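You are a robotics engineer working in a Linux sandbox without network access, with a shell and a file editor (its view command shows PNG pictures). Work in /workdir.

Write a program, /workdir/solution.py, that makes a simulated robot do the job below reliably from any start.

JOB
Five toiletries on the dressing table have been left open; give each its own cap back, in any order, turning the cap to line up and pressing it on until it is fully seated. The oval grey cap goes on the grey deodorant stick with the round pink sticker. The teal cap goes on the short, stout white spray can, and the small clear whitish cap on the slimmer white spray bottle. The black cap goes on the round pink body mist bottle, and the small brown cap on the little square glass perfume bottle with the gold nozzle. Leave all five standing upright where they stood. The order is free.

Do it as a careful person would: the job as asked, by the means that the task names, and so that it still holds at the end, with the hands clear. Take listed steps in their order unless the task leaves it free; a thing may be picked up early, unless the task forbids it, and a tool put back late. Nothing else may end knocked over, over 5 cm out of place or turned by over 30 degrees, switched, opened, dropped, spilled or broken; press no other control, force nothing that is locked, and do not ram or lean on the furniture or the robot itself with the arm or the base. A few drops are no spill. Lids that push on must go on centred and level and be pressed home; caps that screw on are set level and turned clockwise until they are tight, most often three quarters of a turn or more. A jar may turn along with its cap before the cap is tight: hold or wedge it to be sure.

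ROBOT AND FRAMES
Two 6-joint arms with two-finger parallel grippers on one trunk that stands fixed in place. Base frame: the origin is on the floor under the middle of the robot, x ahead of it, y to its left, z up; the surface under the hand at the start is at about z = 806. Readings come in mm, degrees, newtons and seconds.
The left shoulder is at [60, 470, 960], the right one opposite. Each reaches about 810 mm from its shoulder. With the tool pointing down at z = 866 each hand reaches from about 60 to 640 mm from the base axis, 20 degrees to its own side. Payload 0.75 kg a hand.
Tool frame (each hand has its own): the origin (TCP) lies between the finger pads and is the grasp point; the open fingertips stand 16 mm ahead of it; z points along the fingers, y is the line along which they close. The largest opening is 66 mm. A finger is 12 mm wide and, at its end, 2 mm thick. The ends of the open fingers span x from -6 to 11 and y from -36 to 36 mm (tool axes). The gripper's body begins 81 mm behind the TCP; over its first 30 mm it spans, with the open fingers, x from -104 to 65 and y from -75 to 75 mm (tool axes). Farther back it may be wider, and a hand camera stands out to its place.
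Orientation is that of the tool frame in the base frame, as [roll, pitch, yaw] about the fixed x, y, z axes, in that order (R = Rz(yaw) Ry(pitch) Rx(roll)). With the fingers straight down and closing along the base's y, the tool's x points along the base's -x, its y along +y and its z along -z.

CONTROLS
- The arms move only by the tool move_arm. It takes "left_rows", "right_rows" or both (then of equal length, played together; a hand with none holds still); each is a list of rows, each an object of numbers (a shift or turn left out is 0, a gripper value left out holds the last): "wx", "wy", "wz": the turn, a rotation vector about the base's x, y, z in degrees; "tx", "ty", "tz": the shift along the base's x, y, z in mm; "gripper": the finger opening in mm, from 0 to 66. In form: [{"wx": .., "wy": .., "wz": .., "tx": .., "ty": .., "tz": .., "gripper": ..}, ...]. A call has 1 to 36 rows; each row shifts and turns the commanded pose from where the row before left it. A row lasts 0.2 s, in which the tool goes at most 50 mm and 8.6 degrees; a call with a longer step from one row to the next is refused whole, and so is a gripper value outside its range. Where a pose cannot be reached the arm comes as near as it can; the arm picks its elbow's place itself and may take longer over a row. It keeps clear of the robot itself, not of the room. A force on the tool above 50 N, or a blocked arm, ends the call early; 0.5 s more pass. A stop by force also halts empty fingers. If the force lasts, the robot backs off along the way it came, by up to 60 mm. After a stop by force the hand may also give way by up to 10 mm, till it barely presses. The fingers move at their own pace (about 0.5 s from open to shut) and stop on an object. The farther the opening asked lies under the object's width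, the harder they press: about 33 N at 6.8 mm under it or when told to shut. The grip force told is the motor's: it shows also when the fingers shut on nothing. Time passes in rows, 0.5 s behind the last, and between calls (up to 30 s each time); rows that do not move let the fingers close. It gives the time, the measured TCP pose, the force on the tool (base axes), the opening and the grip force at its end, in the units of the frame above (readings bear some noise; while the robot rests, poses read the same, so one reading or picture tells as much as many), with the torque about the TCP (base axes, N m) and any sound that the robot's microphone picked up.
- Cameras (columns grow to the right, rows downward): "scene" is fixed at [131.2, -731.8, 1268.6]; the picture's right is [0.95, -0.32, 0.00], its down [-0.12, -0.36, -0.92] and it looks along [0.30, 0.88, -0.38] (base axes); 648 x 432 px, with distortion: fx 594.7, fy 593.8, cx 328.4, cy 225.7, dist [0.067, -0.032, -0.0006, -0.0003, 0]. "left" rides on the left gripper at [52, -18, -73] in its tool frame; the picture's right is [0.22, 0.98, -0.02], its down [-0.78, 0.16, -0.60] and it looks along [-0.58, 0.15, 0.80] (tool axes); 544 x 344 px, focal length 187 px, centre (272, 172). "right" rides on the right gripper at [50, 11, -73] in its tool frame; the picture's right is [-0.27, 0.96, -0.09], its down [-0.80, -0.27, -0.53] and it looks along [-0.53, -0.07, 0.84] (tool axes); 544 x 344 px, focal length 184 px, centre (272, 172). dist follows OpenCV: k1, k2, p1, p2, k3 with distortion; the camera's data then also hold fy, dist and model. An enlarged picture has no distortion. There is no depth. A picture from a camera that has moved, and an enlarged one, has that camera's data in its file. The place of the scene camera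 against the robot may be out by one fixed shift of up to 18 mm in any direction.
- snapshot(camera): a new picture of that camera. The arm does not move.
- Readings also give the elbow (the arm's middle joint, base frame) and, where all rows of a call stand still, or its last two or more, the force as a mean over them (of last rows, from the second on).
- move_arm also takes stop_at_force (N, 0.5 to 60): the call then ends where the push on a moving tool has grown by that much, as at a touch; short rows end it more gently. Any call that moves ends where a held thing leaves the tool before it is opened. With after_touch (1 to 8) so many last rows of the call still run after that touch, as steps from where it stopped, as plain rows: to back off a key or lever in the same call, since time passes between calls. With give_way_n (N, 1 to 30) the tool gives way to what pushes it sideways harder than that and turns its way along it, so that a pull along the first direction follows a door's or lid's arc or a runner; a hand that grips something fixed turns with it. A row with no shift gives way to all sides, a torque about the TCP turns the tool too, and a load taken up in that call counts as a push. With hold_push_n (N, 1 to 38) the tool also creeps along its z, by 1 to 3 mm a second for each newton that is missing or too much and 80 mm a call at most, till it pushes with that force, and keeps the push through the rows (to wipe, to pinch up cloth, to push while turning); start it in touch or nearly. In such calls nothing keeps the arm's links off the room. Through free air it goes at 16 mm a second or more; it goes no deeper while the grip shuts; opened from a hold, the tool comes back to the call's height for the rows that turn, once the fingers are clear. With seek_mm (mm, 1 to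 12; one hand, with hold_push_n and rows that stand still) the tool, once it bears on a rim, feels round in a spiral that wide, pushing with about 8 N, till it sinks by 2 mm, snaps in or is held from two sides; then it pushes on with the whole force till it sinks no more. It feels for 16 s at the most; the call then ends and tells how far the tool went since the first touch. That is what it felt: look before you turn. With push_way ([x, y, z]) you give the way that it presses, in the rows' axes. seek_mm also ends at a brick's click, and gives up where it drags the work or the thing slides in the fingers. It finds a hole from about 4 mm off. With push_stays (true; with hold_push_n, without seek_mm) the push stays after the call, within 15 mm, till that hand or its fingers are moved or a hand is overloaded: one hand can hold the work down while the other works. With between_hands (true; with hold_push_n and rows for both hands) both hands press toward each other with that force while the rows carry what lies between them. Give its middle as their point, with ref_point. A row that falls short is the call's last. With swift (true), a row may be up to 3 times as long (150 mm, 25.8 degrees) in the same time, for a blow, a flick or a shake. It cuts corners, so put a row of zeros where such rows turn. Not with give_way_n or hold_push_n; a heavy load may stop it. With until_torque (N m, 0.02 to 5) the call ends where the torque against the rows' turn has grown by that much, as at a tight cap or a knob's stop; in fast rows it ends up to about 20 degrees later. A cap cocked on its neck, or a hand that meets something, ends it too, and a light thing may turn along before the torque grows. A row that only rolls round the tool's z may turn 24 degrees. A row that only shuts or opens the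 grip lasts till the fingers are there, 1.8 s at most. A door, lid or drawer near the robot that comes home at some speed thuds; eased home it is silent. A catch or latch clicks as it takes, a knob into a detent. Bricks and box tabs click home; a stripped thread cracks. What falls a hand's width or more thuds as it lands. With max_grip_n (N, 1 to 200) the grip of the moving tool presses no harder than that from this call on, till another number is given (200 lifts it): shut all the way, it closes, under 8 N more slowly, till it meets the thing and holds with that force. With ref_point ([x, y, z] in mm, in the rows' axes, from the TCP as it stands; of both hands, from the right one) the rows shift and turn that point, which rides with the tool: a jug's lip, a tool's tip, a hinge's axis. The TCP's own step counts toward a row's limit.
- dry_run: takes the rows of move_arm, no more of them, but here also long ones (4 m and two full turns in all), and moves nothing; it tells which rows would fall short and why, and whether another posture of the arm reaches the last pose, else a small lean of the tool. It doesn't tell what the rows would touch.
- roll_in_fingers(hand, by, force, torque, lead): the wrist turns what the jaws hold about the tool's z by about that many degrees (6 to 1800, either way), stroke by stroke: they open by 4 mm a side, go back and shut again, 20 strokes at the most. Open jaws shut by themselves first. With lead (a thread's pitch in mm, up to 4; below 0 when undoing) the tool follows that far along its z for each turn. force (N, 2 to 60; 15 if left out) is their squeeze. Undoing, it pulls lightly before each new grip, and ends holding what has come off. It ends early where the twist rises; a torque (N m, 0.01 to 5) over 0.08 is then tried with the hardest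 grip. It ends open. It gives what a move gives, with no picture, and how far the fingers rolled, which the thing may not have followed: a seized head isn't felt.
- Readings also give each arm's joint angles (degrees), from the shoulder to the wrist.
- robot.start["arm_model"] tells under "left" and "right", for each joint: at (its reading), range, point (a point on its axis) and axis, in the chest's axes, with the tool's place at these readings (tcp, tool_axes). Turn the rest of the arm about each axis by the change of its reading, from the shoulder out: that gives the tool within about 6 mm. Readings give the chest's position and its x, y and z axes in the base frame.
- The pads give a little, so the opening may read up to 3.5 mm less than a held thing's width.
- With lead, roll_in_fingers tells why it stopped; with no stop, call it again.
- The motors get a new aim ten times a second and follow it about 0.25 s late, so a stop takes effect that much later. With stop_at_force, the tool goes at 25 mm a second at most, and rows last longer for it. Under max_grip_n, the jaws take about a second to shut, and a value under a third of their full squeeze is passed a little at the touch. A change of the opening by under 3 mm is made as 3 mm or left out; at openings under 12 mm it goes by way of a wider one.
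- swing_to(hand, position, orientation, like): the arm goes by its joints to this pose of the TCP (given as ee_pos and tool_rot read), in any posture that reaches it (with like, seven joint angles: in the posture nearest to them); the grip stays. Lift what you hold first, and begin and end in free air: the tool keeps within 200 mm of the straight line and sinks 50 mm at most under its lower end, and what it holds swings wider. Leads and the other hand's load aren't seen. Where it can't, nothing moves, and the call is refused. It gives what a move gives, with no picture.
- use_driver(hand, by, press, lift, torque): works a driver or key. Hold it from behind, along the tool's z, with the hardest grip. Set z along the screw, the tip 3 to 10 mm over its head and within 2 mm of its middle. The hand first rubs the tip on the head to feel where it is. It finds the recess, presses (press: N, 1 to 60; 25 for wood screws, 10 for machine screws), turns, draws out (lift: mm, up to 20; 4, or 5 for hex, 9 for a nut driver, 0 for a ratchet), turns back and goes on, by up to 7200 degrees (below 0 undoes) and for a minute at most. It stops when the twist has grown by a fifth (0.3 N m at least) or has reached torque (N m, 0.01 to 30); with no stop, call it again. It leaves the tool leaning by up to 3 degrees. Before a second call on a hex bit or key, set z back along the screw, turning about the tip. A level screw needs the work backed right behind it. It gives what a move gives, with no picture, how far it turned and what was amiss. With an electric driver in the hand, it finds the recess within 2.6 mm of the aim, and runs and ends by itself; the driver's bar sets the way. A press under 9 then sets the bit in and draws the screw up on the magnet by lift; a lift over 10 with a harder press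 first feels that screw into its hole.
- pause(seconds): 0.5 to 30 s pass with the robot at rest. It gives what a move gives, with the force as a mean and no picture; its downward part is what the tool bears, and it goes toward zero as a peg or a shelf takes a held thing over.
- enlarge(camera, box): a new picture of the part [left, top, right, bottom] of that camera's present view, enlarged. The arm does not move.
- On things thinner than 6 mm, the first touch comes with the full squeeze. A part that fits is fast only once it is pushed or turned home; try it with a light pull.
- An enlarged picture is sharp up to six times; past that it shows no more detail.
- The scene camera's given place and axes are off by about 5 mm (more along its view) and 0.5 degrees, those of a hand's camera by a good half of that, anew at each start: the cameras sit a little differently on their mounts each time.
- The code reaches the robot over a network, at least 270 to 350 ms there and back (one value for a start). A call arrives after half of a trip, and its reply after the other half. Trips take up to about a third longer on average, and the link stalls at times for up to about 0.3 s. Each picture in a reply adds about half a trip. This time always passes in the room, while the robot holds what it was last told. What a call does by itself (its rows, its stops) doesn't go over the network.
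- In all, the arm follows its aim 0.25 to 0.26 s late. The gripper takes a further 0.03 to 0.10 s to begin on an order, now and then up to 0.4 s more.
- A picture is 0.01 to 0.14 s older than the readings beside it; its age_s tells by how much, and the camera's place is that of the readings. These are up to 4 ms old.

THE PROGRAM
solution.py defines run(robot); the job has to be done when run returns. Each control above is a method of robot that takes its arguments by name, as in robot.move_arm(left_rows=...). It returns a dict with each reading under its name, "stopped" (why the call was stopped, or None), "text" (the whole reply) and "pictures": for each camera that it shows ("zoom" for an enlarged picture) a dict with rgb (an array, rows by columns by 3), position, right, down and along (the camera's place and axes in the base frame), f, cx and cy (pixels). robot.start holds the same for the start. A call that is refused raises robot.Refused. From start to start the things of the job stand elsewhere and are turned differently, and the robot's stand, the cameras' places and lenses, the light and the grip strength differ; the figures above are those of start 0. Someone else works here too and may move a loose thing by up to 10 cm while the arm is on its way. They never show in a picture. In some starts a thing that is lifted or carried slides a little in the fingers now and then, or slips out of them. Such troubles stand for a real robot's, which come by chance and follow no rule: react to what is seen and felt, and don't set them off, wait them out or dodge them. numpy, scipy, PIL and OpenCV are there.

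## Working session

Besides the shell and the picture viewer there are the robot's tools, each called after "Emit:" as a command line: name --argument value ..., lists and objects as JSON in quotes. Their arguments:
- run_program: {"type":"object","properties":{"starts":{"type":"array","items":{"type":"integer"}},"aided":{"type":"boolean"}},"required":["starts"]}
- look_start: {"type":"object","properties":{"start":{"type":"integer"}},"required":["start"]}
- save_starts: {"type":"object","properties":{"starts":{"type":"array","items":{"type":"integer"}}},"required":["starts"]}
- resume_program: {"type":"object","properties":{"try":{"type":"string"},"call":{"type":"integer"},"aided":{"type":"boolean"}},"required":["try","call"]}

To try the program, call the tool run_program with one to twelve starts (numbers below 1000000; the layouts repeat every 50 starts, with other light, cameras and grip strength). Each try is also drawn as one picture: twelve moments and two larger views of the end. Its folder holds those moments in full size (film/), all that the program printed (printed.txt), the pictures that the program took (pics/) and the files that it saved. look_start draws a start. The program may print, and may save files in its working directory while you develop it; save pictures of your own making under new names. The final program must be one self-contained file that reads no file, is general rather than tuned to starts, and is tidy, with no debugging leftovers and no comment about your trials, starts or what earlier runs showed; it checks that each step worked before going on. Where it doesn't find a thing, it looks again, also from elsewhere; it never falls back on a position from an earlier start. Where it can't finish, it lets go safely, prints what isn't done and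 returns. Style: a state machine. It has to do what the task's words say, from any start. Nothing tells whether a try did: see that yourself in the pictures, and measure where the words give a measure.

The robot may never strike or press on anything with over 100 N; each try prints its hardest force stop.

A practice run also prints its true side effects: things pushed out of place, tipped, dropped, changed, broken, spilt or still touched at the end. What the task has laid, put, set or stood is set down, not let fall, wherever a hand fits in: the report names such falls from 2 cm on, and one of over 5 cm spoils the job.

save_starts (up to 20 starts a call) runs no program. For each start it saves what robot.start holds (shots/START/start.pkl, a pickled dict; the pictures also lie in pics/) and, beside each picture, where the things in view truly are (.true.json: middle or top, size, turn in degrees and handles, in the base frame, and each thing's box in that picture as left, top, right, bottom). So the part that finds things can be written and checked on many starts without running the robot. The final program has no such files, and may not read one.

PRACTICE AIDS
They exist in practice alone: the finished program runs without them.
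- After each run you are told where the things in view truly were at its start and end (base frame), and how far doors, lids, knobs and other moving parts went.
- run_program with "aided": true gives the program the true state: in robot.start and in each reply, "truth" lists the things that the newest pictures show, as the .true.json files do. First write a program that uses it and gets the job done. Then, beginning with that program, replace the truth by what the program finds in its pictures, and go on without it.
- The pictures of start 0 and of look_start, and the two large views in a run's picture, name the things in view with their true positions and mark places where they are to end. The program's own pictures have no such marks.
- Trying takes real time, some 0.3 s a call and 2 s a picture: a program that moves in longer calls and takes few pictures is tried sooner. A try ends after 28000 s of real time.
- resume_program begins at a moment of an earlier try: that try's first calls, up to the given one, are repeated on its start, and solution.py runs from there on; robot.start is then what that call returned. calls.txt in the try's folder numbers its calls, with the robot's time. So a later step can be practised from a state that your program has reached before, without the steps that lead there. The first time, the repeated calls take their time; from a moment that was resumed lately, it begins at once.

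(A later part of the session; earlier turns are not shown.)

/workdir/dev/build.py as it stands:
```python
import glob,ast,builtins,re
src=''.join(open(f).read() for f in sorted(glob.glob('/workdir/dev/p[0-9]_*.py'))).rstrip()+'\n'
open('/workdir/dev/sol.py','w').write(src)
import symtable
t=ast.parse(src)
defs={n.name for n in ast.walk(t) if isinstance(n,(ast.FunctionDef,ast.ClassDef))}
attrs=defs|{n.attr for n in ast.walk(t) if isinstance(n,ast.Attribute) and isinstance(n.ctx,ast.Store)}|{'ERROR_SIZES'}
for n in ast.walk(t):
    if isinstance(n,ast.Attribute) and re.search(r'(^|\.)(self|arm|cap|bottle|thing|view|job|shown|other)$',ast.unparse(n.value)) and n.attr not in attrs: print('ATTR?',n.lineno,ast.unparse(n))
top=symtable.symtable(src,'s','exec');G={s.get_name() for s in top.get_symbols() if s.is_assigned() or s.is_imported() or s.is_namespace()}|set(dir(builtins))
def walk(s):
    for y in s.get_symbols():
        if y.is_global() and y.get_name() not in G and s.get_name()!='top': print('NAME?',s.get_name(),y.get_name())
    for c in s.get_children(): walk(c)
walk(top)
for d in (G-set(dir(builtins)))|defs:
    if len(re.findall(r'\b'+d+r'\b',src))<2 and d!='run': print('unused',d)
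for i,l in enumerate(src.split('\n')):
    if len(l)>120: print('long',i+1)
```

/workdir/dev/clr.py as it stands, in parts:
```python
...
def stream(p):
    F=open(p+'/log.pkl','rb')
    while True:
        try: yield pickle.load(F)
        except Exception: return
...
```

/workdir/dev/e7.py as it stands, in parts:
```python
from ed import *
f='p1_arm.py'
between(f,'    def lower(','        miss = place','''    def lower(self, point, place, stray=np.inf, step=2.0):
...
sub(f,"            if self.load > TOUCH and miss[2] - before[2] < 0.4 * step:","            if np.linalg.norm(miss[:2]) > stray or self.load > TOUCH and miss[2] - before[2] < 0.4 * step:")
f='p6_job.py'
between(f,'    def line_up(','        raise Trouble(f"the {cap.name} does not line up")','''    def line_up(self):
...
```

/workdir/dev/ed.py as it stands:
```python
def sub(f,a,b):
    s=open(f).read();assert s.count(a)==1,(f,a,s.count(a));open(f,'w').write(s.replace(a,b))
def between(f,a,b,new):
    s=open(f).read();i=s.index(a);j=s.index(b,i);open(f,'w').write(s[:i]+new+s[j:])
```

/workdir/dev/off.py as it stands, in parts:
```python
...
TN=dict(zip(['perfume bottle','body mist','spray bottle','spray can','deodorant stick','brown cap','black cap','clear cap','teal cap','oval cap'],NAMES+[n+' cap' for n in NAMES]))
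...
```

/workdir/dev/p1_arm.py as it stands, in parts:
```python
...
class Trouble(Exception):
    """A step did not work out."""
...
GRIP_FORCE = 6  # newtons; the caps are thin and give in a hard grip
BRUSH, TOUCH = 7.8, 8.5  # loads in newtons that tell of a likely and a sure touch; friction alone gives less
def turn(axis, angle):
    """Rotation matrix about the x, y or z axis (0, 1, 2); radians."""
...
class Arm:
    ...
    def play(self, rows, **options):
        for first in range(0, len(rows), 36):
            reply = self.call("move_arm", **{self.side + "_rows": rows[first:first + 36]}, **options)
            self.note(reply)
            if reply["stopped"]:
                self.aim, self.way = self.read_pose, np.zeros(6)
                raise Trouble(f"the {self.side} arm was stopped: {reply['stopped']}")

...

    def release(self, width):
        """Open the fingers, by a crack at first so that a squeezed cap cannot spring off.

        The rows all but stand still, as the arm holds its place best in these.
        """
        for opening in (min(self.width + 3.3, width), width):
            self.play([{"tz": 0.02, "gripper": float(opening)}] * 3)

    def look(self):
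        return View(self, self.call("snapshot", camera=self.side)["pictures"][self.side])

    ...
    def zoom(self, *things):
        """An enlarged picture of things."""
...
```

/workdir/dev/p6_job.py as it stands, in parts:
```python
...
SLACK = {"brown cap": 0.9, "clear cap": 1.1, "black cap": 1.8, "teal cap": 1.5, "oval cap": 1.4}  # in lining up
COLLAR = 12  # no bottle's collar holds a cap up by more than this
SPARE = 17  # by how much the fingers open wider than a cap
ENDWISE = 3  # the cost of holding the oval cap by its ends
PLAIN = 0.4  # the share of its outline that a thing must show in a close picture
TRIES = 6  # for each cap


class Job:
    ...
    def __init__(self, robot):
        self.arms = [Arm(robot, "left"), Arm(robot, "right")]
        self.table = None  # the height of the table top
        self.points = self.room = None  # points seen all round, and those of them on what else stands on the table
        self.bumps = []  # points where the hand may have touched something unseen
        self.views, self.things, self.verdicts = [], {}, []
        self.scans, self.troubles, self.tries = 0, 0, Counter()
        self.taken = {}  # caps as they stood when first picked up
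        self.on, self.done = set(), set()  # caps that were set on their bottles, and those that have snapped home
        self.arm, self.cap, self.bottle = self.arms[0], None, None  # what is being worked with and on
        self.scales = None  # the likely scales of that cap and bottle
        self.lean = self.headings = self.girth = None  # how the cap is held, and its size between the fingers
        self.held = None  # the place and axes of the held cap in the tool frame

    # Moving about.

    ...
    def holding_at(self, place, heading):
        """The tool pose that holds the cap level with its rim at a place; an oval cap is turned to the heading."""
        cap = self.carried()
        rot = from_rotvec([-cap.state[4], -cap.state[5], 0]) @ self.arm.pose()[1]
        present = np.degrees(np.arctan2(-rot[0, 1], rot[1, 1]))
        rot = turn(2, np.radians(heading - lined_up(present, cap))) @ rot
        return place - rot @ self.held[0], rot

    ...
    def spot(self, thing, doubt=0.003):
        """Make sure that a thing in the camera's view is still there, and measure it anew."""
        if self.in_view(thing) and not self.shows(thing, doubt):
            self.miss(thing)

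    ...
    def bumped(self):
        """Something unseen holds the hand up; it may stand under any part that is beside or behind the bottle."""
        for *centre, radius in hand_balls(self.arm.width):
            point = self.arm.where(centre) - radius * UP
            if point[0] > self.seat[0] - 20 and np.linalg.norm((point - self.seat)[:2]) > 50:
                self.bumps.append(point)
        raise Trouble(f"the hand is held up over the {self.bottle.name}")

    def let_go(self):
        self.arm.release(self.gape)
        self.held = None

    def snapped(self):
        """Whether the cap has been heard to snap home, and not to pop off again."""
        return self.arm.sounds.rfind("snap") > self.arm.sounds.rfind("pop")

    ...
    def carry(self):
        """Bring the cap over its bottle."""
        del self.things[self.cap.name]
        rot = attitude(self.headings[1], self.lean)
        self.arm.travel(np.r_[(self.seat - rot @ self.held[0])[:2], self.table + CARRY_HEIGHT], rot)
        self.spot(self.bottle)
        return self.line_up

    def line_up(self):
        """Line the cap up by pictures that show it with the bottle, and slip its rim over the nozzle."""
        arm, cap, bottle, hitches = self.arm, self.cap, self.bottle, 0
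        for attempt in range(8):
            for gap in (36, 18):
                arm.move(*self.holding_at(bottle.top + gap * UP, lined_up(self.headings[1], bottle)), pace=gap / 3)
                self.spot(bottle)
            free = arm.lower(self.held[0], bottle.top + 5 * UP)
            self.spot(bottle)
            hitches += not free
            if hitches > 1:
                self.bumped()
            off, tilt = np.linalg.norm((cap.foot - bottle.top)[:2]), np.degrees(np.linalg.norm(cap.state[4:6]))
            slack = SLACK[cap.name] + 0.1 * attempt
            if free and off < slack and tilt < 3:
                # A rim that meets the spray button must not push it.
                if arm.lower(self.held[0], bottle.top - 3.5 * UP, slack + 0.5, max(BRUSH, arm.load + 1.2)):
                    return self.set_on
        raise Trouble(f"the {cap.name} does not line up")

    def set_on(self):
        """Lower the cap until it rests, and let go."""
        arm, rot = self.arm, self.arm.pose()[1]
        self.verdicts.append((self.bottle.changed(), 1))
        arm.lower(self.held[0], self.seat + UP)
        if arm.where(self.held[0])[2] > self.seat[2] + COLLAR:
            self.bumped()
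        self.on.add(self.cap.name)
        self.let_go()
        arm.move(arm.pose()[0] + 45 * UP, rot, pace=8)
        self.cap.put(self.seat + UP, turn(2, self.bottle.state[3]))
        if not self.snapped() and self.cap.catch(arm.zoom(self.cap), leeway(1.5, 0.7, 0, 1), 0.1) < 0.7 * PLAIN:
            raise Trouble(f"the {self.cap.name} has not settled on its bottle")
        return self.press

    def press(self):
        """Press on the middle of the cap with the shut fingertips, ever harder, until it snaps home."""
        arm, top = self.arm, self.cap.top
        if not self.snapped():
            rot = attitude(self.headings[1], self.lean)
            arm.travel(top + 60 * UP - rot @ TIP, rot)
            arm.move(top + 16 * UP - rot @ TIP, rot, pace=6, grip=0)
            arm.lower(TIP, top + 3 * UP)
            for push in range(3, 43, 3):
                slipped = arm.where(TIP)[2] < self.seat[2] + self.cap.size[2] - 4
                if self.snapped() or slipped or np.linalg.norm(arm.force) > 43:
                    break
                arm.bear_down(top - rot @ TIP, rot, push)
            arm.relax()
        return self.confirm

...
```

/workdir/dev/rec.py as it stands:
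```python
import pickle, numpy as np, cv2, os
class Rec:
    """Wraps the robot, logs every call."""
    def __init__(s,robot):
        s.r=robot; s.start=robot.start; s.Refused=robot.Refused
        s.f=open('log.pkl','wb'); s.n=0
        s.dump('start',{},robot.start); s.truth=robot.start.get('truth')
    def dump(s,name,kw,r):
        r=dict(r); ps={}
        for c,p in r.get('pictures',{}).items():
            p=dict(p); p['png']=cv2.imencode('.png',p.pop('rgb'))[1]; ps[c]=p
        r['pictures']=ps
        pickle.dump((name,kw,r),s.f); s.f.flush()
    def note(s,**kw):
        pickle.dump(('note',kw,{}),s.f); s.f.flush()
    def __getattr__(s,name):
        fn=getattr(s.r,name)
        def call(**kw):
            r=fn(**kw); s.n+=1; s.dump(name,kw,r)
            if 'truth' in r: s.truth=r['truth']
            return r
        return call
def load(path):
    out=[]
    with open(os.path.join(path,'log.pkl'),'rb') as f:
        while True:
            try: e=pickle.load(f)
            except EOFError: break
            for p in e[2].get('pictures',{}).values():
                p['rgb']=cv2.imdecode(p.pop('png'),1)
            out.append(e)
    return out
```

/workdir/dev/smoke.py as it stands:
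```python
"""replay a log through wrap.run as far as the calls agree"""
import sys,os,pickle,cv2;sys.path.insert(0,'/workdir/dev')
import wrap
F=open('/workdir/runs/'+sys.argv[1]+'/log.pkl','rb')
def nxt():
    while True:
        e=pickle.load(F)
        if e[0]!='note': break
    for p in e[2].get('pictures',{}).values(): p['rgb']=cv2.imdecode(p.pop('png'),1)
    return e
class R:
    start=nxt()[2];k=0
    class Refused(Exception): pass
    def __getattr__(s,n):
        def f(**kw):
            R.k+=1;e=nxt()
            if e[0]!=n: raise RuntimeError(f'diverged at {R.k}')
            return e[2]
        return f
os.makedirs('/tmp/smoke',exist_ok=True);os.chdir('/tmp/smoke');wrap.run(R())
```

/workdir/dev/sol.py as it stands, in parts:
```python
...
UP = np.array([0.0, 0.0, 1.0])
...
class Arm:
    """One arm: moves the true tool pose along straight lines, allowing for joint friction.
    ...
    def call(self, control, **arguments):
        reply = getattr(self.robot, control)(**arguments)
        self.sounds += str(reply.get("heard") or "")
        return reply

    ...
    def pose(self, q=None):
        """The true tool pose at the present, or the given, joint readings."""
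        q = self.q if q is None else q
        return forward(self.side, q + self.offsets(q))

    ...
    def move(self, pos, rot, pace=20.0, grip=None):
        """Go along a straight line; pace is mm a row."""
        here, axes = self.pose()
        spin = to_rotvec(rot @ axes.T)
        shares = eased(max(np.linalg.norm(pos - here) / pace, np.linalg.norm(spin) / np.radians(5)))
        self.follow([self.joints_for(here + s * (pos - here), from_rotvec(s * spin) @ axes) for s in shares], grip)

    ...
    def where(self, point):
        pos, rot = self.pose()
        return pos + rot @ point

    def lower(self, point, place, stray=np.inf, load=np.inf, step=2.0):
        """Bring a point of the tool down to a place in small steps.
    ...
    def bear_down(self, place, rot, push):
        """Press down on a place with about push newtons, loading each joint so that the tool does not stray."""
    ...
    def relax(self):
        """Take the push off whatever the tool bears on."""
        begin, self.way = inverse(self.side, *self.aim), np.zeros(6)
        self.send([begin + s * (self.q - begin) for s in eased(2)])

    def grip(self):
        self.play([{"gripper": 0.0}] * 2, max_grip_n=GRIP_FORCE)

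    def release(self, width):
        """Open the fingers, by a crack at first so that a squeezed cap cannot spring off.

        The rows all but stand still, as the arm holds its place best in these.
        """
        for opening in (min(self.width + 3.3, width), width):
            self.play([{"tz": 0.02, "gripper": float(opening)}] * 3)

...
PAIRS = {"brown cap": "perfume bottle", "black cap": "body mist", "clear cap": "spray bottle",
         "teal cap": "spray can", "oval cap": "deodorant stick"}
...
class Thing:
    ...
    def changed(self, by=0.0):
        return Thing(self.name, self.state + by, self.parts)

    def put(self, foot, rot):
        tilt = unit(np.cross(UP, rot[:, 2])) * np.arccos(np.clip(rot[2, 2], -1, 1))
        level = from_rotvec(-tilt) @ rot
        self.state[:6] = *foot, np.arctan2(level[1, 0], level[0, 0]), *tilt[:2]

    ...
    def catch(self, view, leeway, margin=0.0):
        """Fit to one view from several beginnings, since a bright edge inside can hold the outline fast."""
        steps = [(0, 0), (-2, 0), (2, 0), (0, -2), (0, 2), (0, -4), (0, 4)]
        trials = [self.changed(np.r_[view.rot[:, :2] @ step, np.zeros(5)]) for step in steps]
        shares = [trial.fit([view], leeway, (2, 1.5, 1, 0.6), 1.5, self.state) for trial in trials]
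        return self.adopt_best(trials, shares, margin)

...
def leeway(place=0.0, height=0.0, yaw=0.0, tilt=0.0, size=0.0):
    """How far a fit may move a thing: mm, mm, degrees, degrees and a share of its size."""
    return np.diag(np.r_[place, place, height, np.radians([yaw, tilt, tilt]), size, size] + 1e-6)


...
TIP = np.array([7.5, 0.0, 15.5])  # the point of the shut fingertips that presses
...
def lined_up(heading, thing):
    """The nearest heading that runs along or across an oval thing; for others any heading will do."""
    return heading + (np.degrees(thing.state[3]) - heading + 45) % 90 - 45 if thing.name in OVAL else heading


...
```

View /workdir/dev/m.png

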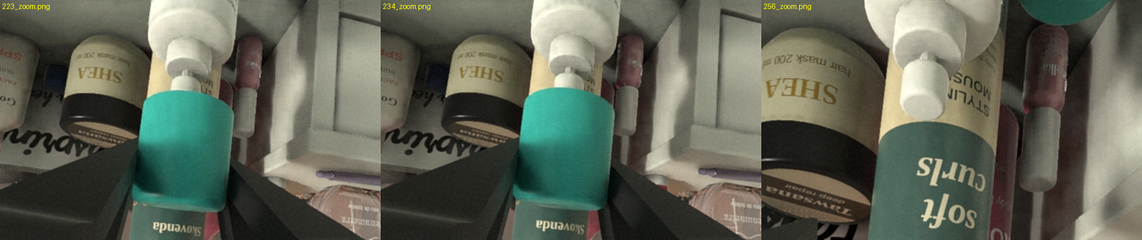

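Emit:
run_program --starts '[39]' --aided true

```text
start 39: the program ran to its end; ended at 855 s after 478 calls; force stops 0; side effects: none; picture: runs/035_start39/film.png
truly, at the start (base frame, mm): deodorant stick middle [521.0, 305.0, 752.0], turned -26.0 degrees; dry shampoo can middle [553.0, 92.0, 747.0], turned 93.0 degrees; small face mist middle [507.0, -15.0, 749.0], turned 100.0 degrees; pink body mist middle [467.0, -123.0, 751.0], turned -82.0 degrees; square perfume bottle middle [527.0, -158.0, 742.0], turned 48.0 degrees; pink body mist spray button middle [467.0, -123.0, 801.0], slid to -0.0 (shut 0.0, open 4.0); square perfume bottle cap middle [353.0, -161.0, 722.0], turned -133.0 degrees; pink body mist cap middle [354.0, -59.0, 723.0], turned -99.0 degrees; dry shampoo can cap middle [388.0, 129.0, 725.0], turned -116.0 degrees; small face mist spray button middle [507.0, -15.0, 797.0], slid to -0.0 (shut 0.0, open 4.0); square perfume bottle spray button middle [527.0, -158.0, 784.0], slid to -0.0 (shut 0.0, open 4.0); small face mist cap middle [358.0, 44.0, 722.0], turned -125.0 degrees; deodorant stick cap middle [379.0, 222.0, 724.0], turned -93.0 degrees; green mousse can cap middle [616.0, 92.0, 898.0], turned -106.0 degrees; dry shampoo can spray button middle [553.0, 92.0, 795.0], slid to -0.0 (shut 0.0, open 4.0); setting spray cap middle [598.0, -272.0, 913.0], turned -136.0 degrees
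truly, at the end (base frame, mm): deodorant stick middle [521.0, 305.0, 752.0], turned -26.0 degrees; dry shampoo can middle [553.0, 91.0, 747.0], turned 93.0 degrees; small face mist middle [507.0, -15.0, 749.0], turned 100.0 degrees; pink body mist middle [467.0, -123.0, 751.0], turned -82.0 degrees; square perfume bottle middle [527.0, -158.0, 742.0], turned 48.0 degrees; charging cable plug middle [320.0, -424.0, 712.0], turned 102.0 degrees; no smoking sign middle [393.0, -396.0, 709.0], turned -98.0 degrees; white charging cable middle [354.0, -444.0, 712.0]; mascara cap middle [528.0, -359.0, 780.0], turned -143.0 degrees; charging cable plug middle [371.0, -470.0, 714.0], turned -106.0 degrees; no entry sign middle [410.0, -428.0, 711.0], turned -100.0 degrees; cotton pad jar lid middle [505.0, -498.0, 855.0], turned -93.0 degrees; deodorant stick cap middle [521.0, 305.0, 789.0], turned -26.0 degrees; pink body mist cap middle [467.0, -123.0, 800.0], turned -114.0 degrees; speaker power button middle [523.0, 423.0, 746.0], slid to -0.0 (shut 0.0, open 1.0); speaker play button middle [523.0, 397.0, 746.0], slid to -0.0 (shut 0.0, open 1.0)
truly, parts that move: pink body mist spray button slides from 0 (shut) to 4 (open) mm: -0 at the start, -0 to -0 on the way, -0 at the end; small face mist spray button slides from 0 (shut) to 4 (open) mm: -0 at the start, -0 to -0 on the way, -0 at the end; square perfume bottle spray button slides from 0 (shut) to 4 (open) mm: -0 at the start, -0 to -0 on the way, -0 at the end; dry shampoo can spray button slides from 0 (shut) to 4 (open) mm: -0 at the start, -0 to -0 on the way, -0 at the end; curler handle turns from 0 (shut) to 15 (open) degrees: -0 at the start, -0 to -0 on the way, -0 at the end; drop-shaped perfume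 bottle spray button slides from 0 (shut) to 4 (open) mm: -0 at the start, -0 to -0 on the way, -0 at the end; peach perfume bottle spray button slides from 0 (shut) to 4 (open) mm: -0 at the start, -0 to -0 on the way, -0 at the end; speaker play button slides from 0 (shut) to 1 (open) mm: -0 at the start, -0 to -0 on the way, -0 at the end
done 5
```

```bash
cd /workdir; sed -n '190,236p' runs/034_start39/calls.txt | awk '{printf "%s:%.1f%s ", $1, $2-p, ($4=="move_arm"?"":$4); p=$2}'
```

```text
190:371.8enlarge 191:2.3 192:1.7 193:1.4 194:1.5 195:1.4 196:1.4 197:1.5 198:1.4 199:1.5 200:0.3enlarge 201:1.9 202:1.5 203:1.4 204:1.4 205:1.5 206:1.4 207:1.5 208:1.4 209:1.4 210:1.5 211:1.4 212:1.5 213:1.4 214:1.5 215:1.4 216:1.4 217:1.5 218:1.8 219:1.7 220:2.4 221:0.4enlarge 222:1.8 223:3.1 224:1.4 225:1.4 226:1.5 227:1.4 228:1.5 229:1.4 230:1.5 231:1.4 232:1.4 233:1.7 234:2.0 235:1.5 236:4.8 
```

```bash
cd /workdir; cat > solution.py <<'E'
S='left'
def run(robot):
    def show(k,r): print(k,r[S+'_ee_pos'],r[S+'_tool_rot'],r[S+'_force'],r[S+'_grip_width'],r[S+'_grip_force'],r.get('heard'),[(t['centre'],t['tilt']) for t in r['truth'] if t['name'] in('dry shampoo can','dry shampoo can cap')]);return r
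    w=show('s',robot.start)[S+'_grip_width']
    show('ajar',robot.move_arm(left_rows=[{'tz':0.02,'gripper':w+3.3}]*3))
    show('open',robot.move_arm(left_rows=[{'tz':0.02,'gripper':w+17}]*3))
E
grep -h "SET_ON.*teal" runs/035_start39/out.txt | cut -c1-200
```

```text
#186 SET_ON cpu66 teal cap left 50 [-16.06  -7.53] [-46.07  45.27  81.11  69.97  30.92 -93.78] [20.19  0.1  15.39] 28.1
```

Emit:
resume_program --try "034_start39" --call 217 --aided true

```text
start 39: the program ran to its end; ended at 415 s after 2 calls; force stops 0; side effects: the hand isn't clear of dry shampoo; picture: runs/036_start39/film.png
truly, at the start (base frame, mm): deodorant stick middle [521.0, 305.0, 752.0], turned -26.0 degrees; dry shampoo can middle [553.0, 92.0, 747.0], turned 93.0 degrees; small face mist middle [507.0, -15.0, 749.0], turned 100.0 degrees; pink body mist middle [467.0, -123.0, 751.0], turned -82.0 degrees; square perfume bottle middle [527.0, -158.0, 742.0], turned 48.0 degrees; pink body mist spray button middle [467.0, -123.0, 801.0], slid to -0.0 (shut 0.0, open 4.0); square perfume bottle cap middle [353.0, -161.0, 722.0], turned -133.0 degrees; pink body mist cap middle [354.0, -59.0, 723.0], turned -99.0 degrees; dry shampoo can cap middle [388.0, 129.0, 725.0], turned -116.0 degrees; small face mist spray button middle [507.0, -15.0, 797.0], slid to -0.0 (shut 0.0, open 4.0); square perfume bottle spray button middle [527.0, -158.0, 784.0], slid to -0.0 (shut 0.0, open 4.0); small face mist cap middle [358.0, 44.0, 722.0], turned -125.0 degrees; deodorant stick cap middle [379.0, 222.0, 724.0], turned -93.0 degrees; green mousse can cap middle [616.0, 92.0, 898.0], turned -106.0 degrees; dry shampoo can spray button middle [553.0, 92.0,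 795.0], slid to -0.0 (shut 0.0, open 4.0); setting spray cap middle [598.0, -272.0, 913.0], turned -136.0 degrees
truly, at the end (base frame, mm): deodorant stick middle [521.0, 305.0, 752.0], turned -26.0 degrees; dry shampoo can middle [556.0, 86.0, 747.0], turned 93.0 degrees; small face mist middle [507.0, -15.0, 749.0], turned 100.0 degrees; pink body mist middle [467.0, -123.0, 751.0], turned -82.0 degrees; square perfume bottle middle [527.0, -158.0, 742.0], turned 48.0 degrees; dry shampoo can spray button middle [556.0, 86.0, 795.0], slid to -0.0 (shut 0.0, open 4.0); green mousse can middle [616.0, 92.0, 799.0], turned -106.0 degrees; dry shampoo can cap middle [576.0, 124.0, 725.0], turned 180.0 degrees; nail polish cap middle [630.0, 134.0, 748.0], turned -122.0 degrees; lip balm pot middle [635.0, 159.0, 806.0], turned -82.0 degrees; lip balm lid middle [635.0, 159.0, 812.0], turned -82.0 degrees; green mousse can cap middle [616.0, 92.0, 898.0], turned -106.0 degrees; nail polish bottle middle [630.0, 134.0, 731.0], turned -122.0 degrees; hair mask lid middle [670.0, 35.0, 767.0], turned -114.0 degrees; pink lotion bottle middle [693.0, 114.0, 788.0], turned -113.0 degrees; hair mask jar middle [670.0, 35.0, 738.0], turned -114.0 degrees
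truly, parts that move: pink body mist spray button slides from 0 (shut) to 4 (open) mm: -0 at the start, -0 to -0 on the way, -0 at the end; small face mist spray button slides from 0 (shut) to 4 (open) mm: -0 at the start, -0 to -0 on the way, -0 at the end; square perfume bottle spray button slides from 0 (shut) to 4 (open) mm: -0 at the start, -0 to -0 on the way, -0 at the end; dry shampoo can spray button slides from 0 (shut) to 4 (open) mm: -0 at the start, -0 to -0 on the way, -0 at the end; curler handle turns from 0 (shut) to 15 (open) degrees: -0 at the start, -0 to -0 on the way, -0 at the end; drop-shaped perfume bottle spray button slides from 0 (shut) to 4 (open) mm: -0 at the start, -0 to -0 on the way, -0 at the end; peach perfume bottle spray button slides from 0 (shut) to 4 (open) mm: -0 at the start, -0 to -0 on the way, -0 at the end; speaker play button slides from 0 (shut) to 1 (open) mm: -0 at the start, -0 to -0 on the way, -0 at the end
s [556.4, 93.8, 805.3] [179.2, 44.9, 171.1] [6.9, -7.3, 5.1] 28.1 6.3 None [([555.0, 89.0, 748.0], 3), ([553.0, 91.0, 797.0], 1)]
ajar [556.2, 93.8, 805.1] [179.3, 44.8, 171.3] [-1.8, 1.5, 0.0] 31.1 0.0 None [([556.0, 86.0, 747.0], 0), ([579.0, 126.0, 728.0], 11)]
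open [557.0, 94.0, 806.1] [179.4, 45.2, 171.5] [1.8, -0.9, 0.2] 45.1 0.1 None [([556.0, 86.0, 747.0], 0), ([576.0, 124.0, 725.0], 0)]
```

```bash
cd /workdir/dev; cat > t34.py <<'E'
from off import *
from clr import stream
want=sys.argv[1]
for p in sorted(glob.glob('/workdir/runs/02[1-47]_*')+glob.glob('/workdir/runs/03[35]_*')):
    st=None;rows=[];n=-1
    for name,kw,r in stream(p):
        if name=='note':
            if 'errors' in kw: st=kw
            if 'rest' in kw and st['cap']==want and st['state']=='set_on': rows.append('|')
            continue
        n+=1
        if st and st['cap']==want and st['state'] in('set_on','press','confirm'):
            T={t['name']:t for t in r.get('truth',[])}
            if TN[want] in T and TN[PAIRS[want]] in T:
                c,b=T[TN[want]],T[TN[PAIRS[want]]]
                rows.append((st['state'],np.subtract(c['centre'],b['centre']).astype(int),c['tilt'],b['tilt'],b['size'][0],c['size'][0]))
    if '|' not in rows: continue
    i=rows.index('|');R=[x for x in rows if x!='|'];z=R[-1][1][2]
    f=lambda x:f'{x[1][0]},{x[1][1]},{x[1][2]-z}/{x[2]}/{x[3]}'
    k=3 if '/03' in p else 2
    if i>=k: print(p[14:].replace('start',''),int(R[0][4]),f(rows[i-k]),'>',f(rows[i-1]),'mx',max(x[3] for x in R),end=' ; ')
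E
timeout 570 python3 t34.py "teal cap"
```

```text
021_0 36 -1,0,3/2/0 > -1,-1,2/2/0 mx 1 ; 021_2 34 -1,1,7/0/0 > -2,0,3/0/0 mx 0 ; 021_5 34 0,0,3/2/0 > 0,0,2/2/0 mx 1 ; 021_8 36 -1,1,4/1/0 > 0,-1,2/1/0 mx 1 ; 022_10 33 0,0,4/1/0 > 1,0,1/1/0 mx 0 ; 022_12 31 1,0,3/1/0 > 0,0,2/1/0 mx 0 ; 022_13 34 0,1,4/1/0 > 0,0,2/1/0 mx 0 ; 022_6 34 0,0,3/0/0 > 0,0,2/0/0 mx 0 ; 023_12 31 -1,0,5/1/0 > 0,0,3/1/0 mx 1 ; 023_14 31 1,-1,2/1/1 > 1,-1,1/1/0 mx 1 ; 023_15 32 0,-1,5/0/0 > 1,0,3/0/0 mx 0 ; 023_16 36 0,1,3/0/0 > 0,0,2/0/0 mx 0 ; 023_17 30 2,0,2/1/2 > 2,-1,0/2/1 mx 2 ; 023_18 35 -1,0,1/0/1 > -1,0,1/0/0 mx 1 ; 023_19 32 0,0,5/0/0 > 0,1,1/0/0 mx 2 ; 023_21 31 -3,1,2/0/5 > 0,0,1/0/0 mx 5 ; 023_22 33 0,0,3/0/0 > -1,0,1/0/0 mx 0 ; 023_6 34 1,0,4/1/0 > 0,0,2/1/0 mx 0 ; 024_1018 35 1,0,1/1/1 > 1,-1,1/1/1 mx 1 ; 024_1023 31 0,0,3/0/0 > 0,0,2/0/0 mx 0 ; 024_1024 36 -1,0,2/2/0 > 0,0,2/2/0 mx 1 ; 024_1026 32 -1,0,1/1/0 > -1,0,1/1/0 mx 1 ; 024_1027 31 1,0,3/0/0 > 0,1,1/0/0 mx 1 ; 024_1028 35 0,0,2/0/0 > 0,0,2/0/0 mx 0 ; 024_1029 34 0,0,2/0/0 > 0,0,2/0/0 mx 0 ; 024_1030 33 -1,0,4/0/0 > -1,0,3/0/0 mx 1 ; 024_1031 34 2,-1,2/2/4 > 3,-1,1/1/3 mx 4 ; 024_1032 35 0,-1,3/2/0 > -1,1,2/2/1 mx 2 ; 027_14 31 -1,0,77/2/0 > 0,0,76/2/0 mx 0 ; 027_19 32 0,0,4/0/0 > 0,0,1/0/0 mx 0 ; 027_6000 36 0,0,5/1/0 > 0,0,2/1/0 mx 0 ; 027_6002 34 1,2,6/2/0 > 1,0,1/1/0 mx 2 ; 027_7004 32 2,-1,12/1/0 > 3,-2,11/2/0 mx 0 ; 027_7005 34 0,0,5/0/0 > 0,0,2/0/0 mx 1 ; 027_8007 35 0,0,5/0/0 > 0,-1,3/0/0 mx 1 ; 027_8009 31 0,0,2/0/0 > 1,0,2/0/0 mx 0 ; 027_9013 34 0,0,2/1/0 > 1,-1,1/1/0 mx 0 ; 027_9020 34 -1,0,5/1/0 > 0,0,3/1/0 mx 0 ; 033_1023 31 0,0,6/1/0 > 0,-1,2/1/0 mx 0 ; 033_1032 35 -1,0,3/2/0 > -1,0,1/2/0 mx 1 ; 033_14 31 -1,2,7/0/0 > -1,1,1/1/1 mx 1 ; 033_17 30 -2,1,5/0/0 > 1,-1,1/0/0 mx 5 ; 033_6 34 0,0,3/1/0 > 0,0,1/1/0 mx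 0 ; 033_7004 32 -1,0,7/1/0 > 1,0,1/1/1 mx 1 ; 033_7005 34 0,-1,4/1/0 > 0,0,2/1/0 mx 0 ; 033_8008 36 0,1,5/0/0 > 0,0,2/0/0 mx 0 ; 033_8013 34 0,0,6/2/0 > 0,0,2/2/0 mx 0 ; 033_8020 34 -1,0,7/0/0 > 0,0,2/0/0 mx 1 ; 035_39 30 0,1,2/1/0 > 0,0,1/1/0 mx 0 ; 
```

```bash
cd /workdir; cat > solution.py <<'E'
import sys; sys.path.insert(0,'/workdir/dev')
from sol import *
np.set_printoptions(precision=1,suppress=True)
def run(robot):
    last=[robot.start]
    if 'left' not in robot.start.get('pictures',{}): robot.start['pictures']=robot.snapshot(camera='left')['pictures']
    arm=Arm(robot,'left');call=arm.call
    def call2(*a,**k): last[0]=call(*a,**k);return last[0]
    arm.call=call2
    p0,rot=arm.pose()
    def show(k):
        T={t['name']:t for t in last[0]['truth']}
        print(k,arm.pose()[0]-p0,f'L{arm.load:.1f}',arm.width,arm.sounds,[(np.array(T[n]['centre'],int).tolist(),T[n]['tilt']) for n in('dry shampoo can','dry shampoo can cap') if n in T])
    show('s')
    arm.move(p0+3*UP,rot,pace=2);show('up')
    arm.release(45);show('open')
E
```

```text
(no output)
```

Emit:
resume_program --try "034_start39" --call 217 --aided true

```text
start 39: the program ran to its end; ended at 417 s after 4 calls; force stops 0; side effects: the hand isn't clear of dry shampoo; picture: runs/037_start39/film.png
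truly, at the start (base frame, mm): deodorant stick middle [521.0, 305.0, 752.0], turned -26.0 degrees; dry shampoo can middle [553.0, 92.0, 747.0], turned 93.0 degrees; small face mist middle [507.0, -15.0, 749.0], turned 100.0 degrees; pink body mist middle [467.0, -123.0, 751.0], turned -82.0 degrees; square perfume bottle middle [527.0, -158.0, 742.0], turned 48.0 degrees; pink body mist spray button middle [467.0, -123.0, 801.0], slid to -0.0 (shut 0.0, open 4.0); square perfume bottle cap middle [353.0, -161.0, 722.0], turned -133.0 degrees; pink body mist cap middle [354.0, -59.0, 723.0], turned -99.0 degrees; dry shampoo can cap middle [388.0, 129.0, 725.0], turned -116.0 degrees; small face mist spray button middle [507.0, -15.0, 797.0], slid to -0.0 (shut 0.0, open 4.0); square perfume bottle spray button middle [527.0, -158.0, 784.0], slid to -0.0 (shut 0.0, open 4.0); small face mist cap middle [358.0, 44.0, 722.0], turned -125.0 degrees; deodorant stick cap middle [379.0, 222.0, 724.0], turned -93.0 degrees; green mousse can cap middle [616.0, 92.0, 898.0], turned -106.0 degrees; dry shampoo can spray button middle [553.0, 92.0, 795.0], slid to -0.0 (shut 0.0, open 4.0); setting spray cap middle [598.0, -272.0, 913.0], turned -136.0 degrees
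truly, at the end (base frame, mm): deodorant stick middle [521.0, 305.0, 752.0], turned -26.0 degrees; dry shampoo can middle [554.0, 89.0, 747.0], turned 93.0 degrees; small face mist middle [507.0, -15.0, 749.0], turned 100.0 degrees; pink body mist middle [467.0, -123.0, 751.0], turned -82.0 degrees; square perfume bottle middle [527.0, -158.0, 742.0], turned 48.0 degrees; dry shampoo can cap middle [554.0, 89.0, 796.0], turned -120.0 degrees; green mousse can middle [616.0, 92.0, 799.0], turned -106.0 degrees; nail polish cap middle [630.0, 134.0, 748.0], turned -122.0 degrees; lip balm pot middle [635.0, 159.0, 806.0], turned -82.0 degrees; lip balm lid middle [635.0, 159.0, 812.0], turned -82.0 degrees; green mousse can cap middle [616.0, 92.0, 898.0], turned -106.0 degrees; nail polish bottle middle [630.0, 134.0, 731.0], turned -122.0 degrees; hair mask lid middle [670.0, 35.0, 767.0], turned -114.0 degrees; pink lotion bottle middle [693.0, 114.0, 788.0], turned -113.0 degrees; hair mask jar middle [670.0, 35.0, 738.0], turned -114.0 degrees; round perfume bottle middle [633.0, 217.0, 848.0], turned -97.0 degrees
truly, parts that move: pink body mist spray button slides from 0 (shut) to 4 (open) mm: -0 at the start, -0 to -0 on the way, -0 at the end; small face mist spray button slides from 0 (shut) to 4 (open) mm: -0 at the start, -0 to -0 on the way, -0 at the end; square perfume bottle spray button slides from 0 (shut) to 4 (open) mm: -0 at the start, -0 to -0 on the way, -0 at the end; dry shampoo can spray button slides from 0 (shut) to 4 (open) mm: -0 at the start, -0 to -0 on the way, -0 at the end
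s [0. 0. 0.] L7.3 28.1  [([555, 89, 748], 3), ([553, 91, 797], 1)]
up [-0.9  0.4 -1. ] L0.1 28.1 snap [([554, 90, 748], 4), ([552, 92, 797], 1)]
open [-1.2  0.4 -1.1] L0.7 45.1 snap [([554, 89, 747], 0), ([554, 89, 796], 0)]
```

```bash
cd /workdir; cat > dev/xdrop.py <<'E'
import sys; sys.path.insert(0,'/workdir/dev')
from sol import *
np.set_printoptions(precision=1,suppress=True)
TRIALS=[(0,0,4),(2,0,4),(-2,0,5),(0,2,6),(0,-2,4),(3,0,6),(-3,0,6),(0,3,5),(0,-3,6),(2,2,7),(-2,-2,6)]
def run(robot):
    T={}
    if 'left' not in robot.start.get('pictures',{}): robot.start['pictures']=robot.snapshot(camera='left')['pictures']
    arm=Arm(robot,'left');call=arm.call
    def see(r): T.update({t['name']:t for t in r['truth']});return r
    arm.call=lambda *a,**k: see(call(*a,**k));see(robot.start)
    p0,rot=arm.pose();Z=np.zeros(3)
    def rel(): return np.subtract(T['dry shampoo can cap']['centre'],T['dry shampoo can']['centre'])-49*UP
    def st(): return f"{rel().astype(int).tolist()} t{T['dry shampoo can cap']['tilt']}/{T['dry shampoo can']['tilt']}{arm.sounds}"
    print('s',st());off=arm.pose()[0]-T['dry shampoo can cap']['centre']
    for k,t in enumerate(TRIALS):
        if k:
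            goal=T['dry shampoo can cap']['centre']+off
            arm.move(goal+35*UP,rot,pace=8);arm.move(goal+12*UP,rot,pace=5);arm.lower(Z,goal-UP);arm.grip()
        goal=arm.pose()[0]-rel()+t
        arm.move(goal+35*UP,rot,pace=8);arm.move(goal+12*UP,rot,pace=5)
        goal=arm.pose()[0]-rel()+t
        arm.lower(Z,goal);a=st();arm.release(45);print(t,a,'>',st())
        if arm.sounds or np.abs(rel()).max()>10: return
    arm.move(arm.pose()[0]+45*UP,rot,pace=8)
    top=arm.where(np.array([20.2,0.1,15.4]));top=np.r_[(goal+rot@[20.2,0.1,15.4])-t+rel()+33*UP]
    arm.move(top+16*UP-rot@TIP,rot,pace=6,grip=0);arm.lower(TIP,top+3*UP)
    for push in range(3,30,3):
        if arm.sounds: break
        arm.bear_down(top-rot@TIP,rot,push);print('bear',push,st())
    arm.relax();arm.move(arm.pose()[0]+45*UP,rot);print('end',st())
E
cp dev/xdrop.py solution.py
```

```text
(no output)
```

Emit:
resume_program --try "034_start39" --call 211 --aided true

```text
start 39: the program ran to its end; ended at 852 s after 273 calls; force stops 0; side effects: none; picture: runs/038_start39/film.png
truly, at the start (base frame, mm): deodorant stick middle [521.0, 305.0, 752.0], turned -26.0 degrees; dry shampoo can middle [553.0, 92.0, 747.0], turned 93.0 degrees; small face mist middle [507.0, -15.0, 749.0], turned 100.0 degrees; pink body mist middle [467.0, -123.0, 751.0], turned -82.0 degrees; square perfume bottle middle [527.0, -158.0, 742.0], turned 48.0 degrees; pink body mist spray button middle [467.0, -123.0, 801.0], slid to -0.0 (shut 0.0, open 4.0); square perfume bottle cap middle [353.0, -161.0, 722.0], turned -133.0 degrees; pink body mist cap middle [354.0, -59.0, 723.0], turned -99.0 degrees; dry shampoo can cap middle [388.0, 129.0, 725.0], turned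 -116.0 degrees; small face mist spray button middle [507.0, -15.0, 797.0], slid to -0.0 (shut 0.0, open 4.0); square perfume bottle spray button middle [527.0, -158.0, 784.0], slid to -0.0 (shut 0.0, open 4.0); small face mist cap middle [358.0, 44.0, 722.0], turned -125.0 degrees; deodorant stick cap middle [379.0, 222.0, 724.0], turned -93.0 degrees; green mousse can cap middle [616.0, 92.0, 898.0], turned -106.0 degrees; dry shampoo can spray button middle [553.0, 92.0, 795.0], slid to -0.0 (shut 0.0, open 4.0); setting spray cap middle [598.0, -272.0, 913.0], turned -136.0 degrees
truly, at the end (base frame, mm): deodorant stick middle [521.0, 305.0, 752.0], turned -26.0 degrees; dry shampoo can middle [554.0, 91.0, 747.0], turned 93.0 degrees; small face mist middle [507.0, -15.0, 749.0], turned 100.0 degrees; pink body mist middle [467.0, -123.0, 751.0], turned -82.0 degrees; square perfume bottle middle [527.0, -158.0, 742.0], turned 48.0 degrees; dry shampoo can cap middle [554.0, 91.0, 796.0], turned -120.0 degrees; green mousse can cap middle [616.0, 92.0, 898.0], turned -106.0 degrees; green mousse can middle [616.0, 92.0, 799.0], turned -106.0 degrees; lip balm lid middle [635.0, 159.0, 812.0], turned -82.0 degrees; lip balm pot middle [635.0, 159.0, 806.0], turned -82.0 degrees; small face mist spray button middle [507.0, -15.0, 797.0], slid to -0.0 (shut 0.0, open 4.0); nail polish cap middle [630.0, 134.0, 748.0], turned -122.0 degrees; red-capped perfume bottle cap middle [678.0, 166.0, 879.0], turned -104.0 degrees; lotion pump middle [695.0, 119.0, 886.0], slid to -0.0 (shut 0.0, open 8.0); round perfume bottle cap middle [633.0, 217.0, 906.0], turned -97.0 degrees; round perfume bottle middle [633.0, 217.0, 848.0], turned -97.0 degrees
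truly, parts that move: pink body mist spray button slides from 0 (shut) to 4 (open) mm: -0 at the start, -0 to -0 on the way, -0 at the end; small face mist spray button slides from 0 (shut) to 4 (open) mm: -0 at the start, -0 to -0 on the way, -0 at the end; square perfume bottle spray button slides from 0 (shut) to 4 (open) mm: -0 at the start, -0 to -0 on the way, -0 at the end; dry shampoo can spray button slides from 0 (shut) to 4 (open) mm: -0 at the start, -0 to -0 on the way, -0 at the end; curler handle turns from 0 (shut) to 15 (open) degrees: -0 at the start, -0 to -0 on the way, -0 at the end; drop-shaped perfume bottle spray button slides from 0 (shut) to 4 (open) mm: -0 at the start, -0 to -0 on the way, -0 at the end; peach perfume bottle spray button slides from 0 (shut) to 4 (open) mm: -0 at the start, -0 to -0 on the way, -0 at the end; speaker play button slides from 0 (shut) to 1 (open) mm: -0 at the start, -0 to -0 on the way, -0 at the end
s [1, -1, 4] t1/0
(0, 0, 4) [-1, 1, 5] t1/0 > [0, 0, 1] t0/0
(2, 0, 4) [1, 2, 4] t0/0 > [1, 2, 1] t0/0
(-2, 0, 5) [-4, 1, 5] t1/0 > [-5, 1, -2] t7/0
(0, 2, 6) [-1, 3, 6] t8/0 > [3, 4, -2] t8/0
(0, -2, 4) [-2, -1, 5] t4/0 > [-5, -1, -2] t7/0
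(3, 0, 6) [3, 1, 8] t7/0 > [0, 0, 1] t0/0
(-3, 0, 6) [-3, 1, 5] t2/0 > [-5, 2, -2] t8/0
(0, 3, 5) [1, 4, 5] t1/2 > [0, 0, 1] t0/0
(0, -3, 6) [-1, -3, 6] t1/0 > [-5, -1, -2] t7/0
(2, 2, 7) [1, 2, 8] t5/0 > [5, 0, -2] t7/0
(-2, -2, 6) [-2, -1, 3] t7/0 > [0, -1, 1] t0/0
bear 3 [-1, 1, -1] t2/1snap
end [0, 0, 0] t0/0snap
```

```bash
cd /workdir; grep -h "catch set_on" runs/02[3-7]*/out.txt runs/033*/out.txt | awk '{print $4,$6}' | sort -k1,1 -k2,2n | awk '{if(n[$1]++<9)a[$1]=a[$1]" "$2} END{for(k in a) print k,n[k],a[k]}'; cat > solution.py <<'E'
S='left'
def run(robot):
    def show(k,r): print(k,r[S+'_ee_pos'],r[S+'_force'],r[S+'_grip_width'],r[S+'_grip_force'],r.get('heard'),[(t['centre'],t['tilt']) for t in r['truth'] if t['name'] in('dry shampoo can','dry shampoo can cap')]);return r
    w=show('s',robot.start)[S+'_grip_width']
    show('soft',robot.move_arm(left_rows=[{'tz':0.02,'gripper':0}]*3, max_grip_n=1))
    show('ajar',robot.move_arm(left_rows=[{'tz':0.02,'gripper':w+3.6}]*3))
    show('open',robot.move_arm(left_rows=[{'tz':0.02,'gripper':w+17}]*3))
E
```

```text
brown 60  0.33 0.35 0.37 0.81 0.83 0.85 0.86 0.87 0.87
oval 59  0.50 0.51 0.66 0.68 0.70 0.72 0.73 0.74 0.75
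clear 58  0.32 0.55 0.57 0.58 0.58 0.60 0.61 0.62 0.63
black 58  0.41 0.81 0.82 0.82 0.82 0.83 0.83 0.84 0.84
teal 58  0.21 0.22 0.26 0.76 0.84 0.84 0.86 0.87 0.87
```

Emit:
resume_program --try "034_start39" --call 217 --aided true

```text
start 39: the program ran to its end; ended at 417 s after 3 calls; force stops 0; side effects: the hand isn't clear of dry shampoo; picture: runs/039_start39/film.png
truly, at the start (base frame, mm): deodorant stick middle [521.0, 305.0, 752.0], turned -26.0 degrees; dry shampoo can middle [553.0, 92.0, 747.0], turned 93.0 degrees; small face mist middle [507.0, -15.0, 749.0], turned 100.0 degrees; pink body mist middle [467.0, -123.0, 751.0], turned -82.0 degrees; square perfume bottle middle [527.0, -158.0, 742.0], turned 48.0 degrees; pink body mist spray button middle [467.0, -123.0, 801.0], slid to -0.0 (shut 0.0, open 4.0); square perfume bottle cap middle [353.0, -161.0, 722.0], turned -133.0 degrees; pink body mist cap middle [354.0, -59.0, 723.0], turned -99.0 degrees; dry shampoo can cap middle [388.0, 129.0, 725.0], turned -116.0 degrees; small face mist spray button middle [507.0, -15.0, 797.0], slid to -0.0 (shut 0.0, open 4.0); square perfume bottle spray button middle [527.0, -158.0, 784.0], slid to -0.0 (shut 0.0, open 4.0); small face mist cap middle [358.0, 44.0, 722.0], turned -125.0 degrees; deodorant stick cap middle [379.0, 222.0, 724.0], turned -93.0 degrees; green mousse can cap middle [616.0, 92.0, 898.0], turned -106.0 degrees; dry shampoo can spray button middle [553.0, 92.0, 795.0], slid to -0.0 (shut 0.0, open 4.0); setting spray cap middle [598.0, -272.0, 913.0], turned -136.0 degrees
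truly, at the end (base frame, mm): deodorant stick middle [521.0, 305.0, 752.0], turned -26.0 degrees; dry shampoo can middle [556.0, 87.0, 747.0], turned 94.0 degrees; small face mist middle [507.0, -15.0, 749.0], turned 100.0 degrees; pink body mist middle [467.0, -123.0, 751.0], turned -82.0 degrees; square perfume bottle middle [527.0, -158.0, 742.0], turned 48.0 degrees; dry shampoo can cap middle [556.0, 87.0, 797.0], turned -121.0 degrees; green mousse can middle [616.0, 92.0, 799.0], turned -106.0 degrees; nail polish cap middle [630.0, 134.0, 748.0], turned -122.0 degrees; lip balm pot middle [635.0, 159.0, 806.0], turned -82.0 degrees; lip balm lid middle [635.0, 159.0, 812.0], turned -82.0 degrees; green mousse can cap middle [616.0, 92.0, 898.0], turned -106.0 degrees; nail polish bottle middle [630.0, 134.0, 731.0], turned -122.0 degrees; hair mask lid middle [670.0, 35.0, 767.0], turned -114.0 degrees; pink lotion bottle middle [693.0, 114.0, 788.0], turned -113.0 degrees; hair mask jar middle [670.0, 35.0, 738.0], turned -114.0 degrees; round perfume bottle middle [633.0, 217.0, 848.0], turned -97.0 degrees
truly, parts that move: pink body mist spray button slides from 0 (shut) to 4 (open) mm: -0 at the start, -0 to -0 on the way, -0 at the end; small face mist spray button slides from 0 (shut) to 4 (open) mm: -0 at the start, -0 to -0 on the way, -0 at the end; square perfume bottle spray button slides from 0 (shut) to 4 (open) mm: -0 at the start, -0 to -0 on the way, -0 at the end; dry shampoo can spray button slides from 0 (shut) to 4 (open) mm: -0 at the start, -0 to -0 on the way, -0 at the end
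s [556.4, 93.8, 805.3] [6.9, -7.3, 5.1] 28.1 6.3 None [([555.0, 89.0, 748.0], 3), ([553.0, 91.0, 797.0], 1)]
soft [556.0, 95.0, 804.7] [-0.9, 1.3, 5.5] 28.3 3.3 None [([555.0, 90.0, 748.0], 3), ([553.0, 92.0, 798.0], 2)]
ajar [555.8, 95.0, 804.5] [-1.6, 1.2, -0.4] 31.3 0.1 None [([556.0, 89.0, 748.0], 2), ([555.0, 91.0, 797.0], 2)]
open [557.1, 94.9, 805.6] [1.9, -2.0, 0.7] 45.3 0.0 None [([556.0, 87.0, 747.0], 0), ([556.0, 87.0, 797.0], 0)]
```

```bash
cd /workdir/dev; python3 - <<'E'
from ed import sub,between
between('p1_arm.py','    def release(self, width):','    def look(self):','''    def release(self, width):
        """Slacken the grip and open the fingers by degrees, so that a strained cap cannot spring off.

        The rows all but stand still, as the arm holds its place best in these.
        """
        for opening, force in ((0, 1), (min(self.width + 3.6, width), 1), (width, GRIP_FORCE)):
            self.play([{"tz": 0.02, "gripper": float(opening)}] * 3, max_grip_n=force)

''')
sub('p6_job.py','''SPARE = 17 ''','''WIDE = "black cap", "teal cap", "oval cap"  # no collar guides these to their seats
SPARE = 17 ''')
sub('p6_job.py','''TRIES = 6  # for each cap
''','''TRIES, APPROACHES = 6, 10  # tries for each cap, and approaches to its bottle in each try
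''')
sub('p6_job.py','''        self.held = None  # the place and axes of the held cap in the tool frame
''','''        self.held = None  # the place and axes of the held cap in the tool frame
        self.approaches = self.hitches = 0  # to the bottle with this cap, and how many of them were held up
''')
sub('p6_job.py','''        self.spot(self.bottle)
        return self.line_up
''','''        self.spot(self.bottle)
        self.approaches = self.hitches = 0
        return self.line_up
''')
between('p6_job.py','    def line_up(self):','    def press(self):','''    def line_up(self):
        """Line the cap up by pictures that show it with the bottle, and slip its rim over the nozzle."""
        arm, cap, bottle = self.arm, self.cap, self.bottle
        if self.approaches == APPROACHES:
            raise Trouble(f"the {cap.name} does not line up")
        slack = SLACK[cap.name] + 0.1 * self.approaches
        self.approaches += 1
        for gap in (36, 18):
            arm.move(*self.holding_at(bottle.top + gap * UP, lined_up(self.headings[1], bottle)), pace=gap / 3)
            self.spot(bottle)
        free = arm.lower(self.held[0], bottle.top + 5 * UP)
        self.spot(bottle)
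        self.hitches += not free
        if self.hitches > 1:
            self.bumped()
        off, tilt = np.linalg.norm((cap.foot - bottle.top)[:2]), np.degrees(np.linalg.norm(cap.state[4:6]))
        if free and off < slack and tilt < 3:
            # A rim that meets the spray button must not push it.
            if arm.lower(self.held[0], bottle.top - 3.5 * UP, slack + 0.5, max(BRUSH, arm.load + 1.2)):
                return self.set_on
        return self.line_up

    def set_on(self):
        """Lower the cap until it rests or all but rests, and let go; a cap pushed in the grip tips its bottle."""
        arm, cap, rot = self.arm, self.cap, self.arm.pose()[1]
        arm.lower(self.held[0], self.seat + 3.5 * UP)
        off = arm.where(self.held[0]) - self.seat
        if off[2] > COLLAR:
            self.bumped()
        if cap.name in WIDE and np.linalg.norm(off[:2]) > 1.1 + 0.1 * self.approaches:
            return self.line_up
        self.on.add(cap.name)
        self.verdicts.append((self.bottle.changed(), 1))
        self.let_go()
        arm.move(arm.pose()[0] + 45 * UP, rot, pace=8)
        cap.put(self.seat + UP, turn(2, self.bottle.state[3]))
        if not self.snapped() and cap.catch(arm.zoom(cap), leeway(1.5, 0.7, 0, 1), 0.1) < 1.15 * PLAIN:
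            raise Trouble(f"the {cap.name} has not settled on its bottle")
        return self.press

''')
E
python3 build.py; timeout 560 python3 smoke.py 033_start1032 2>&1 | tail -1; tail -2 /tmp/smoke/out.txt | cut -c1-200; grep -h RESTED ../runs/02[3457]*/out.txt ../runs/033*/out.txt | grep -v "brown\|clear" | sed 's/.*off \[//;s/\].*//' | awk '{r=sqrt($1*$1+$2*$2); if(r<10){n++; if(r>1.2)k++}} END{print k,n}'; cat brief.py
```

```text
done 1 
RuntimeError: diverged at 200

18 139
import sys,glob,re
for p in sorted(sum((glob.glob(f'/workdir/runs/{a}*') for a in sys.argv[1:]),[])):
    print(p[14:]);line='';st='';last='';sh={}
    for l in open(p+'/out.txt'):
        m=re.match(r'#(\d+) ([A-Z_]+) cpu\d+ ?(.*)',l)
        if m:
            st=m[2]
            if st in('CHOOSE','RECOVER') and line: print(' ',line,last);line=last=''
            if st=='LINE_UP': lu=int(m[1])
            if st=='SET_ON': line+=f' lu{int(m[1])-lu}'
            if st=='MEASURE': w=m[3].split();line=f'#{m[1]} {w[0]} {w[2][0]} lean{w[3]}'
            if st in('RECOVER','SCAN') and int(m[1])>40: print('  #'+m[1],st)
        elif 'RESTED' in l: line+=' rest'+l.split()[3]+' off%.1f'%sum(float(x)**2 for x in re.search(r'\[(.*?)\]',l)[1].split())**.5
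        elif 'HEARD' in l: line+=f' {st.lower()}:{l.split()[2]}'
        elif ' bear ' in l: last=re.sub(r' +',' ',l[l.index('bear'):].strip())
        elif re.search('Trouble|TRUTH|Error|Not done',l) and not('TRUTH' in l and ' cap ' in l and st=='PRESS'): print('   ',l.strip()[:150])
```

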